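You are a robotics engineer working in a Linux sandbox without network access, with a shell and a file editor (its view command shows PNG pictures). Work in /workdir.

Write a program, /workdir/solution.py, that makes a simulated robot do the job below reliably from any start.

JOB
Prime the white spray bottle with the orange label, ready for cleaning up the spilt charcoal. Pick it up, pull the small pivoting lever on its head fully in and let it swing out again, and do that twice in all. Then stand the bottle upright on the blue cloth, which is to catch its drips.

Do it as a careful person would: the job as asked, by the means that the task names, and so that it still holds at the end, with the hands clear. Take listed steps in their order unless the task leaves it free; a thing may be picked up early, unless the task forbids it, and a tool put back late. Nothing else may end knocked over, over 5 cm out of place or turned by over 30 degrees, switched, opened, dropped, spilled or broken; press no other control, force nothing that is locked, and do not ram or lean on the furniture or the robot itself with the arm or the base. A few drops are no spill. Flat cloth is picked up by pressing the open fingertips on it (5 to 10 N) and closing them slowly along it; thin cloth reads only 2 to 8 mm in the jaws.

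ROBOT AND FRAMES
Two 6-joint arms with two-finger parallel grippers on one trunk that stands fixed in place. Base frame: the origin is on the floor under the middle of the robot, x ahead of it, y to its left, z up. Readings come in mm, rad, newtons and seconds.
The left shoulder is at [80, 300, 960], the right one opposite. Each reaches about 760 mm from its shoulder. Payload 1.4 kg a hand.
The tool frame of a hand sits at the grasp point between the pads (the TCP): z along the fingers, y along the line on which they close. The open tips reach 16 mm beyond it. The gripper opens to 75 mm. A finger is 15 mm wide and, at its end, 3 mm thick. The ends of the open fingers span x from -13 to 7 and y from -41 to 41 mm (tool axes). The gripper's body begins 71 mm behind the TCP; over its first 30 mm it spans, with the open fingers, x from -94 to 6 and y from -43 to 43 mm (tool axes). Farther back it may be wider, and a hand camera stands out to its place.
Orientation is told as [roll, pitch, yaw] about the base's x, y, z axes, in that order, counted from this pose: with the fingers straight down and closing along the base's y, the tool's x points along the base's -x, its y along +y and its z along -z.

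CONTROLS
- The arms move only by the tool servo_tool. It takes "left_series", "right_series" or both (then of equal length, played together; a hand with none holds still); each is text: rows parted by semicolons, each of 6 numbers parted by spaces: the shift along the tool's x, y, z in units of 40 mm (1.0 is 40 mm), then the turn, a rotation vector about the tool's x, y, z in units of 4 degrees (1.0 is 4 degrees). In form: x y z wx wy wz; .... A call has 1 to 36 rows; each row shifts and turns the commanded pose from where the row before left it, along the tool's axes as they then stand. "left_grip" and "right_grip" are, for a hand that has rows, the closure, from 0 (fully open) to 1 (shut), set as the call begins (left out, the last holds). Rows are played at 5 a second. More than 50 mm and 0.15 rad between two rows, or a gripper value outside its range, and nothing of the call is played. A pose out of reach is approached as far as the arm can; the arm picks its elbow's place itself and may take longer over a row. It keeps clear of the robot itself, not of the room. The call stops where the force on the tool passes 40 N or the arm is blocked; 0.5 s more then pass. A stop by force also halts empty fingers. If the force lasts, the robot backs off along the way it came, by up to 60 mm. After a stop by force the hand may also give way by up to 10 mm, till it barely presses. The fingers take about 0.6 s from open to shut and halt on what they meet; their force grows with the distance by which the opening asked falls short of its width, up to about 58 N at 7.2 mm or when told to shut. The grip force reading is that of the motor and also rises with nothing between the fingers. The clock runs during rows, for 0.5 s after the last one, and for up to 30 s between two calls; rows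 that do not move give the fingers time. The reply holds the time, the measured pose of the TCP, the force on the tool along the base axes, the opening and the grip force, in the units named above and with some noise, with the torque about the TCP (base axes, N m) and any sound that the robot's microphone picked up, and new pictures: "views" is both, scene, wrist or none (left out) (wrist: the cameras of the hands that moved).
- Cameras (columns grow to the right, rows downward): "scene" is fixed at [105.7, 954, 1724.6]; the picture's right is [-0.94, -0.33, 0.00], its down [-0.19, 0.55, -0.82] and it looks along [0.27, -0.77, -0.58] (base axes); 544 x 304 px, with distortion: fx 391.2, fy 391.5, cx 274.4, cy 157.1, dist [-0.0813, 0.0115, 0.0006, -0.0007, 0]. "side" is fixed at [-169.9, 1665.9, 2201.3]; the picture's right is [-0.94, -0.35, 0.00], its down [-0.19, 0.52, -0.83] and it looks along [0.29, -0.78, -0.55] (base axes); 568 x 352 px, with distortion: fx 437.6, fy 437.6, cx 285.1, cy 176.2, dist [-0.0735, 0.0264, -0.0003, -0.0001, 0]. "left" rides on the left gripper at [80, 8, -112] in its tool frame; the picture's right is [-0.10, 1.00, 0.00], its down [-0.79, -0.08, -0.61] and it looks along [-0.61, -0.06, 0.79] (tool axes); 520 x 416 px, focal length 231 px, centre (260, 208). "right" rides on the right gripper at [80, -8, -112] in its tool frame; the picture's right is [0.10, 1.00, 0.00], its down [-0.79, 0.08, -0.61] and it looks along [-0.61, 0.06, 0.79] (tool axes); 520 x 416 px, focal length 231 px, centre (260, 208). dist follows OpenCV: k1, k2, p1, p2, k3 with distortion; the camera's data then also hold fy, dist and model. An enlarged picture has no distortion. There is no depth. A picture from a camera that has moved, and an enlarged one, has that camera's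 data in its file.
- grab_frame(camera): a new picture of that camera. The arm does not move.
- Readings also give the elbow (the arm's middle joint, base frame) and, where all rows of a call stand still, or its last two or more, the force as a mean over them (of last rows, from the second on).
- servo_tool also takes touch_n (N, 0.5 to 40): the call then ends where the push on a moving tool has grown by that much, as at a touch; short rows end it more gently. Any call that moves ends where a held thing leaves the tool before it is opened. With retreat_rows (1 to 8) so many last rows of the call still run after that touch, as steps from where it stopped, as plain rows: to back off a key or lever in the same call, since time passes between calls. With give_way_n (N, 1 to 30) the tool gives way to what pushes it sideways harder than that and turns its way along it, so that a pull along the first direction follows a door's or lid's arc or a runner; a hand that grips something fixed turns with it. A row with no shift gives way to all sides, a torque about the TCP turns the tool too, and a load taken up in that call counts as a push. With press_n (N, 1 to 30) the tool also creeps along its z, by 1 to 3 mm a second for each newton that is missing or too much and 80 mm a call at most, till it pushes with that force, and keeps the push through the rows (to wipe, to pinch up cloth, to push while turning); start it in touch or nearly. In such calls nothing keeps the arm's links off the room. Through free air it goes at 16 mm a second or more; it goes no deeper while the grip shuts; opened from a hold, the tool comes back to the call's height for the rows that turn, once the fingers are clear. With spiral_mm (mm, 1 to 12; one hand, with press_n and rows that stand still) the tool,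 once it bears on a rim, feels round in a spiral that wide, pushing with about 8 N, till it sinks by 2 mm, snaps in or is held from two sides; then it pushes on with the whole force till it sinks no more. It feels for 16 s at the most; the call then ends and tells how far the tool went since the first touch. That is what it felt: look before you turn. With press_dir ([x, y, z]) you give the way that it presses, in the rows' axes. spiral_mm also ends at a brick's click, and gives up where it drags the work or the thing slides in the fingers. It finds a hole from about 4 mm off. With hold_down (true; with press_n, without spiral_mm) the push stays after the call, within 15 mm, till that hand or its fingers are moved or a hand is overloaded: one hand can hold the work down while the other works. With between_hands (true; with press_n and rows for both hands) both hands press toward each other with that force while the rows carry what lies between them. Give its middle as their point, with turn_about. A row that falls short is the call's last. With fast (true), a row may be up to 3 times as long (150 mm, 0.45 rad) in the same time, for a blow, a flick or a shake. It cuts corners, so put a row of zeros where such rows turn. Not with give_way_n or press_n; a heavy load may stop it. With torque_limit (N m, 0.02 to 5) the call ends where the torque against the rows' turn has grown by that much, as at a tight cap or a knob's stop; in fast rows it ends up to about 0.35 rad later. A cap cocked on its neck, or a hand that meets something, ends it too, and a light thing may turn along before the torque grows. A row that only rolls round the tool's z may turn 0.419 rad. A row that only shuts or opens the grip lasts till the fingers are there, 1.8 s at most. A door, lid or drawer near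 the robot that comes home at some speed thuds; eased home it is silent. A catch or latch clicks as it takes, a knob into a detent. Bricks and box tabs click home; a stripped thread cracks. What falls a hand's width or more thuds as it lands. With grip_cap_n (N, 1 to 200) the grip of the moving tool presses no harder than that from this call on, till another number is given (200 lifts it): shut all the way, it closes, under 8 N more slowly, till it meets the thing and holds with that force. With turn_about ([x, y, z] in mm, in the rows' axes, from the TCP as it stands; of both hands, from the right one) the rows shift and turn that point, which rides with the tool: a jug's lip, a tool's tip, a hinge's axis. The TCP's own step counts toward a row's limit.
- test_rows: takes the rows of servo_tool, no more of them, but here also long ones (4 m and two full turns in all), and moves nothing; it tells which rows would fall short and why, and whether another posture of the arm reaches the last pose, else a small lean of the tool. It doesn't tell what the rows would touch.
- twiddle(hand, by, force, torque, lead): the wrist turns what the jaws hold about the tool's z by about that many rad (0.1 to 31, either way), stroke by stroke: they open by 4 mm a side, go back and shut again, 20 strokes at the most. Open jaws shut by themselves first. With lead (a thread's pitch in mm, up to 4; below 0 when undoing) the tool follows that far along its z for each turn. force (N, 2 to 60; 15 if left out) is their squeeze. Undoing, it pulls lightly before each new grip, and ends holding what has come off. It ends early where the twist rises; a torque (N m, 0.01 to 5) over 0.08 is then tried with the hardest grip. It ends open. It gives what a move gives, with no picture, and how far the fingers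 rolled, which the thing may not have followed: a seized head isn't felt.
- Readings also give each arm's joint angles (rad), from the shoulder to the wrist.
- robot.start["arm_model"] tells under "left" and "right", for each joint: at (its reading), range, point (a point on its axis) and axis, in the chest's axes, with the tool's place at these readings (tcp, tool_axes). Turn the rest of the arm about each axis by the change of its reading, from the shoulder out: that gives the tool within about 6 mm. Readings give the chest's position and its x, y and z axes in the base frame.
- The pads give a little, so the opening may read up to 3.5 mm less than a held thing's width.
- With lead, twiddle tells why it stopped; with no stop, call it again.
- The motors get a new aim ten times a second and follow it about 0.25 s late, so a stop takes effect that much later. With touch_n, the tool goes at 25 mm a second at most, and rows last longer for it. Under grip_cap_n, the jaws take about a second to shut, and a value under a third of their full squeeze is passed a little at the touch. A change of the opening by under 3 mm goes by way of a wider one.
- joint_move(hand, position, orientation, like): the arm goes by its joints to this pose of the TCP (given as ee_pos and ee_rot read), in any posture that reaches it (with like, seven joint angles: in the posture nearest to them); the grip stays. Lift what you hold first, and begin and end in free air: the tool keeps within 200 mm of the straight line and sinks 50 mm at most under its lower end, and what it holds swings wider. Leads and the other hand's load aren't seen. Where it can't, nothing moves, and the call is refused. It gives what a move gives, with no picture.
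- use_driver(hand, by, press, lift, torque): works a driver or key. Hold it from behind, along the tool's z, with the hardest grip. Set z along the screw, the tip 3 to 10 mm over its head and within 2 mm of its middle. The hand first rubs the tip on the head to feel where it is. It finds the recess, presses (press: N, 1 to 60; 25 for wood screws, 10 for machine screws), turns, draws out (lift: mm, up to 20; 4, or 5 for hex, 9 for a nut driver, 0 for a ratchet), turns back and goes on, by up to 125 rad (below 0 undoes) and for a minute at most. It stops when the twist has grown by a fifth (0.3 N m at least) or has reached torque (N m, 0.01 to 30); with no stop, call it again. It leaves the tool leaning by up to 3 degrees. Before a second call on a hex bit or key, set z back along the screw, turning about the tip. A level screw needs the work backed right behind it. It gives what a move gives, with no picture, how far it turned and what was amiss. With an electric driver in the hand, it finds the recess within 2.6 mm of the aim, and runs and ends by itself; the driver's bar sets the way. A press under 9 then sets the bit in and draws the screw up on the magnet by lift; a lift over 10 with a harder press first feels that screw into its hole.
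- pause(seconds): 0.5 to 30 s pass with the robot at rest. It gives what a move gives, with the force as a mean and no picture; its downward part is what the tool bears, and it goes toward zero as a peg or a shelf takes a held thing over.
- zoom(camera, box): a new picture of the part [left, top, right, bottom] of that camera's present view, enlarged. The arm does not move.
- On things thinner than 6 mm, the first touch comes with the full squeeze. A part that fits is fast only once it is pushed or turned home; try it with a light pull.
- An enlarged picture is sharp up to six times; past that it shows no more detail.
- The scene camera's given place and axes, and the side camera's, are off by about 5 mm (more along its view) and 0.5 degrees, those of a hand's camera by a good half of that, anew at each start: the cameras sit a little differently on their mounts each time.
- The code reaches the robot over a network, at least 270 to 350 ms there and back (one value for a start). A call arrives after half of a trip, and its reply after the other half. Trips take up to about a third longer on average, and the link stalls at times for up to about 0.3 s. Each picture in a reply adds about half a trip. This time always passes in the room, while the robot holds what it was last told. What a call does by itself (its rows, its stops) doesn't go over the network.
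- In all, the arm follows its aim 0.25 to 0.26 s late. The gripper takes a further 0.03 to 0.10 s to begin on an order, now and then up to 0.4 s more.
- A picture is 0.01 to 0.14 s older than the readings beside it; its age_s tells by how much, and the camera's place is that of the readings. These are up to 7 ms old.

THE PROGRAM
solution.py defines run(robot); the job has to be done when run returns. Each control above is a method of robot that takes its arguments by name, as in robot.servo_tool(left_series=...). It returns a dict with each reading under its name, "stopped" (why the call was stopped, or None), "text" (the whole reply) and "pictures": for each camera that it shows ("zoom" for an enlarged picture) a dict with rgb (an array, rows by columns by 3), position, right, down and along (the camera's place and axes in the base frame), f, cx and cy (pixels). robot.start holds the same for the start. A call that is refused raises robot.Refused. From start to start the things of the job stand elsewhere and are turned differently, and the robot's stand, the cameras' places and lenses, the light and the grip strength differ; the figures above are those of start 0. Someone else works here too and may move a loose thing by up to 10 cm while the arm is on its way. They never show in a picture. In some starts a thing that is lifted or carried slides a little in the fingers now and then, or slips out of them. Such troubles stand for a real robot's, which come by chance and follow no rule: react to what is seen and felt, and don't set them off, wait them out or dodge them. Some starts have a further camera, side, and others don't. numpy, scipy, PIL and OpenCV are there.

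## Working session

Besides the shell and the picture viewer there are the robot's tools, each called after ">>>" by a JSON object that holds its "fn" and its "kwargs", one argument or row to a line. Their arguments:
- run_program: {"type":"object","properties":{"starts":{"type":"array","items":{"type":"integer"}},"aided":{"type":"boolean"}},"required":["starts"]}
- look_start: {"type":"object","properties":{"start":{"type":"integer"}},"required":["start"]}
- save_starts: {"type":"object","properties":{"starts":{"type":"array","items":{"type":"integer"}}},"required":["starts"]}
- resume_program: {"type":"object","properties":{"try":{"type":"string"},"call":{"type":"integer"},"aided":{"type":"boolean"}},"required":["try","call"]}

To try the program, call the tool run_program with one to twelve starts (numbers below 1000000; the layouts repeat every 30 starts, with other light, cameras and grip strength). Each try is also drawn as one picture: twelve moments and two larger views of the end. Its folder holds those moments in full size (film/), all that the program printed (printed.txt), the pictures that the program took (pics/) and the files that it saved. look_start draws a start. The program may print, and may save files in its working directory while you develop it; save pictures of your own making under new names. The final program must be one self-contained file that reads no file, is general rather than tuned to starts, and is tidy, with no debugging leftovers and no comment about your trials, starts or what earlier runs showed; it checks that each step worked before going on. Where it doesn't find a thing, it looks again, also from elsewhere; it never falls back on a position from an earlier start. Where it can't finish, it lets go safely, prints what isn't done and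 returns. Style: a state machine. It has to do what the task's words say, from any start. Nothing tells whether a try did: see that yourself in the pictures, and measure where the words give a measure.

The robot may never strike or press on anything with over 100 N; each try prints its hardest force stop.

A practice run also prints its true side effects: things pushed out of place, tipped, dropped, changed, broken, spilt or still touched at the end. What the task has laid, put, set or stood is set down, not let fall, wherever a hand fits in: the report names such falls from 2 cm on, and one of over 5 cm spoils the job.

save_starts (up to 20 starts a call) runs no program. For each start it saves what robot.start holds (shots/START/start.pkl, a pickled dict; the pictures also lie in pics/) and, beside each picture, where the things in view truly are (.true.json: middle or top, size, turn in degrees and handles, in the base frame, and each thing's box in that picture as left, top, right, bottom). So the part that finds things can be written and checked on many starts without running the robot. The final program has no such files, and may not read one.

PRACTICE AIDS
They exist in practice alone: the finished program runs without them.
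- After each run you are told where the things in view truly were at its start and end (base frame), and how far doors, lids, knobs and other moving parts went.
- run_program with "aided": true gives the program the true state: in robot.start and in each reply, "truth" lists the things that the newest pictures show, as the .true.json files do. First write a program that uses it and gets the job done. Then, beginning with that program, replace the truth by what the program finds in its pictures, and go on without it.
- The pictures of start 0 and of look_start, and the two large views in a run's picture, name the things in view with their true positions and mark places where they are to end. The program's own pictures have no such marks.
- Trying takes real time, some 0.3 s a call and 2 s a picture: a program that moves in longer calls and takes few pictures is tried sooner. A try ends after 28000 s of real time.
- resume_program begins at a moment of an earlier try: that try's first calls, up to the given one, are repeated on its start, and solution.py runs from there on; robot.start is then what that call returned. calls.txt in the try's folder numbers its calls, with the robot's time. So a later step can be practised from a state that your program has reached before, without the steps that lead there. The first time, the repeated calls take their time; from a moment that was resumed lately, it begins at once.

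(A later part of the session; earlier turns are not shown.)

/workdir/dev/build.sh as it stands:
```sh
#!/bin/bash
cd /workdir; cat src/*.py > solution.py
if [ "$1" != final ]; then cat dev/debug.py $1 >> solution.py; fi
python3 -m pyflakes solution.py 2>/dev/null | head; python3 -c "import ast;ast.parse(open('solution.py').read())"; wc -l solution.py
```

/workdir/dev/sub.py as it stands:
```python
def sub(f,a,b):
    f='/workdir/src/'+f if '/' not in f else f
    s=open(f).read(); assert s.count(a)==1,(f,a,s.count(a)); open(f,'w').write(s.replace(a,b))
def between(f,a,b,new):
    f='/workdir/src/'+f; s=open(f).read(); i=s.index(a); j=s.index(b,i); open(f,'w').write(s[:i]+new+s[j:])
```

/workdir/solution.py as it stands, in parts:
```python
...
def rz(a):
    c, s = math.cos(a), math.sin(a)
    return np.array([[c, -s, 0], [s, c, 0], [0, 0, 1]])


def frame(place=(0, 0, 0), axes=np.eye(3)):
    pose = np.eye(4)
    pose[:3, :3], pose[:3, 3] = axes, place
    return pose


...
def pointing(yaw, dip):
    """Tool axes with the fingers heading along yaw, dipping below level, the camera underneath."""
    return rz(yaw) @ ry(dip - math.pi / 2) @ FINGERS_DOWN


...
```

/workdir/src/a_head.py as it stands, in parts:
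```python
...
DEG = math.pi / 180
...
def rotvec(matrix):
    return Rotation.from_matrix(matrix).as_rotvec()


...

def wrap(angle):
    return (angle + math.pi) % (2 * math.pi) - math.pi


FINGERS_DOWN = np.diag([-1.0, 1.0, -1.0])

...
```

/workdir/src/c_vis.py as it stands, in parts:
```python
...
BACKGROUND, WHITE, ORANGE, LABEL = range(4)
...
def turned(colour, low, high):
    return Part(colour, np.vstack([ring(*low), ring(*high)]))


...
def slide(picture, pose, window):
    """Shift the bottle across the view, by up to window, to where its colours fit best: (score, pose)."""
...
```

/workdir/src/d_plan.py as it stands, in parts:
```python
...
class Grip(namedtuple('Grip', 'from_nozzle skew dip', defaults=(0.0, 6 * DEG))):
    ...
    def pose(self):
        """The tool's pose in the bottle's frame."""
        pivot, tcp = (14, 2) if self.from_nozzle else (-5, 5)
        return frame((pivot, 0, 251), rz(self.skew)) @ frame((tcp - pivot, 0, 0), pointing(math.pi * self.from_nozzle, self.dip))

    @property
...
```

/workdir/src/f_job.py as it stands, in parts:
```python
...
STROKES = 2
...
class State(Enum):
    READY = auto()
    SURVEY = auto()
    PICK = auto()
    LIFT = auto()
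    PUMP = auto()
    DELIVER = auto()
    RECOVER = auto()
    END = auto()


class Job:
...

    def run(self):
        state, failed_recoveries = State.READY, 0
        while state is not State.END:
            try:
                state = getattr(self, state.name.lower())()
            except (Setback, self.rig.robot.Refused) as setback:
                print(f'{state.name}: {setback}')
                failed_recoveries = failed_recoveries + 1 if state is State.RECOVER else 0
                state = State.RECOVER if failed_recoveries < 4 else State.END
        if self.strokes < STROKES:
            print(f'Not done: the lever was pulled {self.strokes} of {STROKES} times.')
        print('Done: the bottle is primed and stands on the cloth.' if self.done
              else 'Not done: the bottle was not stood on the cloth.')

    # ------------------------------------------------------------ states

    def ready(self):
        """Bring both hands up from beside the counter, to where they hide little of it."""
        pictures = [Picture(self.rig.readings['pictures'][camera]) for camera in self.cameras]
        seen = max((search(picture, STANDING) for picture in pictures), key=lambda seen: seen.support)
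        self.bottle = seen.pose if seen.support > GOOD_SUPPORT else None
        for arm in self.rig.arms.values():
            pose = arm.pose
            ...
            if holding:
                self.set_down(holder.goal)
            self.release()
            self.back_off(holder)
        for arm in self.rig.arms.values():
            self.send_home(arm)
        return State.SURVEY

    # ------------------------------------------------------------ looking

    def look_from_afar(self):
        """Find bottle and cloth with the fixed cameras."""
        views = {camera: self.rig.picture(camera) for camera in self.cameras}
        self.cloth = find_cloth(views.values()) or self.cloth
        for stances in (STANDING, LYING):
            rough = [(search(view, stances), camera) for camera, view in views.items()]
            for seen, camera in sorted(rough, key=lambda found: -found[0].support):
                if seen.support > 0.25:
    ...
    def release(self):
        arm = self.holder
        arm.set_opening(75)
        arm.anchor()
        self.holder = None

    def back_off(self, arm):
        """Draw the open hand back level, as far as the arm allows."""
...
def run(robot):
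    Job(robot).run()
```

```bash
cd /workdir && python3 dev/summ2.py 033; cp -r src keep/src_after_regrip
```

```text
033_start182 re su pi li pu de su pi li de su
     sup [0.81 0.81] turn 3 lead 11.5 F 21 trig ['20.0@75', '20.0@75'] grips 23.9(5 1 252) 51.9(16 2 206) 52.4(16 2 206) 23.8(5 -2 252)
033_start183 re su pi li pu de su
     sup [0.8  0.81] turn 9 lead 11.8 F 12 trig ['20.0@62', '20.0@63'] grips 23.8(3 -5 249) 50.5(16 2 205) 49.9(16 2 205)
033_start184 re su pi li pu de su pi li de su
     sup [0.66 0.68] turn 6 lead 11.3 F 21 trig ['20.0@75', '20.0@74'] grips 24.1(6 -2 252) 51.9(17 2 205) 52.4(17 2 205) 23.7(5 -1 251)
033_start186 re su pi li pu de su
     sup [0.71 0.71] turn 3 lead 11.9 F 13 trig ['20.0@66', '20.0@66'] grips 24.2(5 -2 253) 50.2(18 -3 203) 49.9(18 -3 203)
033_start192 re su pi li pu de su
     sup [0.78 0.78] turn 8 lead 11.9 F 11 trig ['20.0@67', '20.0@67'] grips 24.0(4 -0 253) 52.6(17 -2 206) 52.8(17 -2 206)
033_start193 re su pi li pu de su
     sup [0.59 0.65] turn 9 lead 10.2 F 20 trig ['20.0@57', '20.0@57'] grips 23.9(2 -7 249) 49.8(16 -2 203) 49.2(16 -2 203)
033_start200 re su pi li pu de su pi li de su
     sup [0.61 0.65] turn 6 lead 11.8 F 13 trig ['20.0@74', '20.0@73'] grips 23.9(2 -0 252) 51.1(14 -2 205) 51.0(14 -2 205) 23.8(1 -1 252)
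033_start202 re su pi li pu de su
     sup [0.62 0.64] turn 8 lead 10.7 F 15 trig ['20.0@52', '20.0@52'] grips 23.9(3 -1 251) 52.9(17 2 206) 52.7(17 2 206)
033_start203 re su pi li pu de su
     sup [0.83 0.83] turn 5 lead 9.9 F 22 trig ['20.0@74', '20.0@74'] grips 23.8(6 1 251) 52.3(17 -5 205) 52.5(17 -5 205)
033_start207 re su pi MOVED[10, 3, 0] li pu de su
     sup [0.64 0.65] turn 4 lead 11.4 F 23 trig ['20.0@68', '20.0@68'] grips 23.9(4 5 250) 51.2(15 -2 206) 51.3(15 -2 206)
033_start223 re su pi MOVED[10, 2, 0] li pu de su
     sup [0.61 0.64] turn 8 lead 10.8 F 10 trig ['20.0@73', '20.0@73'] grips 23.8(3 -6 249) 49.0(18 -3 202) 48.7(18 -3 202)
033_start231 re su pi li pu de su
     sup [0.73 0.76] turn 4 lead 12.3 F 13 trig ['20.0@68', '20.0@70'] grips 23.8(6 0 252) 51.4(16 2 205) 49.9(16 2 205)
```

```bash
cd /workdir && python3 - <<'E'
exec(open('dev/sub.py').read())
sub('d_plan.py','''        return frame((pivot, 0, 251), rz(self.skew)) @ frame((tcp - pivot, 0, 0), pointing(math.pi * self.from_nozzle, self.dip))
''','''        axes = pointing(math.pi * self.from_nozzle, self.dip)
        return frame((pivot, 0, 251), rz(self.skew)) @ frame((tcp - pivot, 0, 0), axes)
''')
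sub('f_job.py','''    RECOVER = auto()
''','''    RECOVER = auto()
    GIVE_UP = auto()
''')
between('f_job.py','    def run(self):','    # ------------------------------------------------------------ states','''    def run(self):
        state, failures = State.READY, 0
        while state is not State.END:
            try:
                state = getattr(self, state.name.lower())()
            except (Setback, self.rig.robot.Refused) as setback:
                print(f'{state.name}: {setback}')
                failures = failures + 1 if state in (State.RECOVER, State.GIVE_UP) else 0
                state = State.RECOVER if failures < 4 else State.GIVE_UP if failures < 6 else State.END
        if self.strokes < STROKES:
            print(f'Not done: the lever was pulled {self.strokes} of {STROKES} times.')
        if self.holder is not None:
            print('Not done: the bottle could not be set down and is still held.')
        print('Done: the bottle is primed and stands on the cloth.' if self.done
              else 'Not done: the bottle was not stood on the cloth.')

''')
sub('f_job.py','''    # ------------------------------------------------------------ looking
''','''    def give_up(self):
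        """Let go of the bottle if it is still held, unless it would fall."""
        arm = self.holder
        if arm is not None and arm.pose[2, 3] < self.rest_height + 20:
            self.release()
            self.back_off(arm)
        return State.END

    # ------------------------------------------------------------ looking
''')
E
dev/build.sh final; awk 'length>120{print FILENAME":"FNR": "length": "$0}' src/*.py
python3 - <<'E'
import ast,re
s=open('/workdir/solution.py').read(); t=ast.parse(s)
names=set()
for n in ast.walk(t):
    if isinstance(n,(ast.FunctionDef,ast.ClassDef)): names.add(n.name)
    if isinstance(n,ast.Name) and isinstance(n.ctx,ast.Store): names.add(n.id)
    if isinstance(n,ast.Attribute) and isinstance(n.ctx,ast.Store): names.add(n.attr)
    if isinstance(n,ast.arg): names.add(n.arg)
    if isinstance(n,ast.alias): names.add(n.asname or n.name)
print([n for n in names if len(re.findall(r'\b%s\b'%n,s))<2])
E
grep -n "#" solution.py | grep -v -- "-----"
```

```text
1222 solution.py
src/c_vis.py:151: 125: COLLAR = [turned(ORANGE, (209.4, 16.2, 16.2), (226.8, 16.2, 16.2)), turned(ORANGE, (226.8, 10.6, 10.6), (239.8, 10.6, 10.6))]
src/c_vis.py:158: 123:                         + [[0, 0, 155, 32], [0, 0, 200, 24], [-18, 0, 248, 28], [34, 0, 252, 26], [40, 0, 215, 18]], float)
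src/c_vis.py:322: 121:         tries = [slide(picture, frame(collar + k * along, rz(yaw)) @ frame(-collar) @ guess, window) for k in (-1, 0, 1)]
src/d_plan.py:108: 125:     """The grips (cost, grip) that this arm can take on the standing bottle, best one with little skew and reach to spare."""
src/e_arm.py:86: 122:         rows = [' '.join(f'{v:.5f}' for v in np.r_[step[:3, 3] / 40, rotvec(step[:3, :3]) / (4 * DEG)]) for step in steps]
src/f_job.py:259: 121:         """Go to the start of the hand's way in, which target gives by the distance left, and see where the bottle is."""
['survey', 'give_up', 'wrap', 'deliver', 'pick', 'ready', 'recover']
92:# How far each joint yields to the full bottle, in rad for each mm of lever.
94:# How far each joint trails its command for friction, at the least.
96:# Balls (x, y, z, radius in tool axes) round the open fingers, the gripper, its camera and the wrist.
221:# The outline that an open finger shows its hand's camera (tool axes), and the points to test on each stretch of it.
496:# How the bottle can rest on the counter: its axes, and the height of its foot's middle.
528:# An arm counts as blocked if a call ends with the tool far off its command. So the bottle is held at
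529:# rest only where the arm sags little; on the way it may be more.
574:# The plain grips with what each costs. Fingers that slope up reach farther, but leave the other hand less room.
935:        self.misses = dict.fromkeys(SIDES, 0)  # Picks in a row that did not lead to a lift.
1061:                # The bottle has come down, perhaps with its head on these fingers: they follow it first.
```

```bash
cd /workdir && python3 - <<'E'
exec(open('dev/sub.py').read())
sub('a_head.py','''def wrap(angle):
    return (angle + math.pi) % (2 * math.pi) - math.pi


''','')
sub('c_vis.py','''(226.8, 16.2, 16.2)), turned(ORANGE''','''(226.8, 16.2, 16.2)),
          turned(ORANGE''')
sub('c_vis.py','''+ [[0, 0, 155, 32], [0, 0, 200, 24], [-18, 0, 248, 28], [34, 0, 252, 26], [40, 0, 215, 18]], float)''','''+ [[0, 0, 155, 32], [0, 0, 200, 24], [40, 0, 215, 18]]
                        + [[-18, 0, 248, 28], [34, 0, 252, 26]], float)''')
sub('c_vis.py','''        tries = [slide(picture, frame(collar + k * along, rz(yaw)) @ frame(-collar) @ guess, window) for k in (-1, 0, 1)]
''','''        poses = [frame(collar + k * along, rz(yaw)) @ frame(-collar) @ guess for k in (-1, 0, 1)]
        tries = [slide(picture, pose, window) for pose in poses]
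''')
sub('d_plan.py','''"""The grips (cost, grip) that this arm can take on the standing bottle, best one with little skew and reach to spare."""''','''"""The grips (cost, grip) that this arm can take on the standing bottle, cheapest first."""''')
sub('e_arm.py','''        rows = [' '.join(f'{v:.5f}' for v in np.r_[step[:3, 3] / 40, rotvec(step[:3, :3]) / (4 * DEG)]) for step in steps]
''','''        numbers = [np.r_[step[:3, 3] / 40, rotvec(step[:3, :3]) / (4 * DEG)] for step in steps]
        rows = [' '.join(f'{v:.5f}' for v in row) for row in numbers]
''')
sub('f_job.py','''"""Go to the start of the hand's way in, which target gives by the distance left, and see where the bottle is."""''','''"""Go to the start of the way in, which target gives by the distance left, and see where the bottle is."""''')
E
dev/build.sh final; awk 'length>120{print FILENAME":"FNR": "length": "$0}' src/*.py; grep -n "wrap(" dev/t_plan.py solution.py; python3 dev/t_plan.py | grep -c place; sed -n 1,20p solution.py
```

```text
1222 solution.py
30
"""Prime the spray bottle and stand it on the cloth.

One hand lifts the bottle by its head. The other comes from the side and pinches lever and collar
together, twice. Then the bottle is stood on the cloth, by the other hand if the first cannot reach.
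Lengths are in mm and angles in rad; a pose is a 4 x 4 matrix in the base frame. The bottle's own
frame lies in the middle of its foot, with x along the nozzle and z up.
"""
import math
from collections import namedtuple
from enum import Enum, auto
from itertools import product

import cv2
import numpy as np
from numpy.linalg import inv, norm
from scipy.spatial.transform import Rotation

DEG = math.pi / 180
UP = np.array([0.0, 0.0, 1.0])
COUNTER = 910.0
```

>>> {"fn": "run_program", "kwargs": {
  "starts": [1020],
  "aided": false
}}

```text
start 1020: the program ran to its end; ended at 86 s after 53 calls; force stops 0; side effects: none; picture: runs/034_start1020/film.png
truly, at the start (base frame, mm): spray bottle middle [583.0, -126.0, 1045.0], turned -152.0 degrees; spray bottle trigger middle [616.0, -109.0, 1135.0], turned to -0.0 degrees (shut 0.0, open 20.0); face cloth middle [572.0, 78.0, 913.0], its own corners [[441.0, 199.0, 913.0], [449.0, -44.0, 914.0], [695.0, -37.0, 913.0], [687.0, 205.0, 914.0]], 100% lying open; pill box's Monday lid middle [422.0, 446.0, 784.0], turned to -0.0 degrees (shut 0.0, open 125.0); pill box's Tuesday lid middle [448.0, 445.0, 784.0], turned to -0.0 degrees (shut 0.0, open 125.0); pill box's Wednesday lid middle [474.0, 443.0, 784.0], turned to -0.0 degrees (shut 0.0, open 125.0); pill box's Thursday lid middle [500.0, 441.0, 784.0], turned to -0.0 degrees (shut 0.0, open 125.0); pill box middle [500.0, 442.0, 771.0], turned -4.0 degrees; pill box's Friday lid middle [526.0, 439.0, 784.0], turned to -0.0 degrees (shut 0.0, open 125.0); pill box's Saturday lid middle [552.0, 437.0, 784.0], turned to -0.0 degrees (shut 0.0, open 125.0); pill box's Sunday lid middle [578.0, 436.0, 784.0], turned to -0.0 degrees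 (shut 0.0, open 125.0); kitchen scale tare button middle [450.0, 581.0, 779.0], slid to -0.0 (shut 0.0, open 2.0); kitchen scale middle [540.0, 630.0, 769.0], turned -94.0 degrees
truly, at the end (base frame, mm): spray bottle middle [560.0, 76.0, 1048.0], turned -119.0 degrees; spray bottle trigger middle [576.0, 109.0, 1139.0], turned to -0.0 degrees (shut 0.0, open 20.0); face cloth middle [572.0, 78.0, 913.0], its own corners [[441.0, 199.0, 913.0], [449.0, -44.0, 914.0], [695.0, -37.0, 913.0], [687.0, 205.0, 914.0]], 100% lying open; pill box's Monday lid middle [422.0, 446.0, 784.0], turned to -0.0 degrees (shut 0.0, open 125.0); pill box's Tuesday lid middle [448.0, 445.0, 784.0], turned to -0.0 degrees (shut 0.0, open 125.0); pill box's Wednesday lid middle [474.0, 443.0, 784.0], turned to -0.0 degrees (shut 0.0, open 125.0)
truly, parts that move: spray bottle trigger turns from 0 (shut) to 20 (open) degrees: -0 at the start, -0 to 20 on the way, -0 at the end; pill box's Monday lid turns from 0 (shut) to 125 (open) degrees: -0 at the start, -0 to -0 on the way, -0 at the end; pill box's Tuesday lid turns from 0 (shut) to 125 (open) degrees: -0 at the start, -0 to -0 on the way, -0 at the end; pill box's Wednesday lid turns from 0 (shut) to 125 (open) degrees: -0 at the start, -0 to -0 on the way, -0 at the end; pill box's Thursday lid turns from 0 (shut) to 125 (open) degrees: -0 at the start, -0 to -0 on the way, -0 at the end; pill box's Friday lid turns from 0 (shut) to 125 (open) degrees: -0 at the start, -0 to -0 on the way, -0 at the end; pill box's Saturday lid turns from 0 (shut) to 125 (open) degrees: -0 at the start, -0 to -0 on the way, -0 at the end; pill box's Sunday lid turns from 0 (shut) to 125 (open) degrees: -0 at the start, -0 to -0 on the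 way, -0 at the end
Done: the bottle is primed and stands on the cloth.
```

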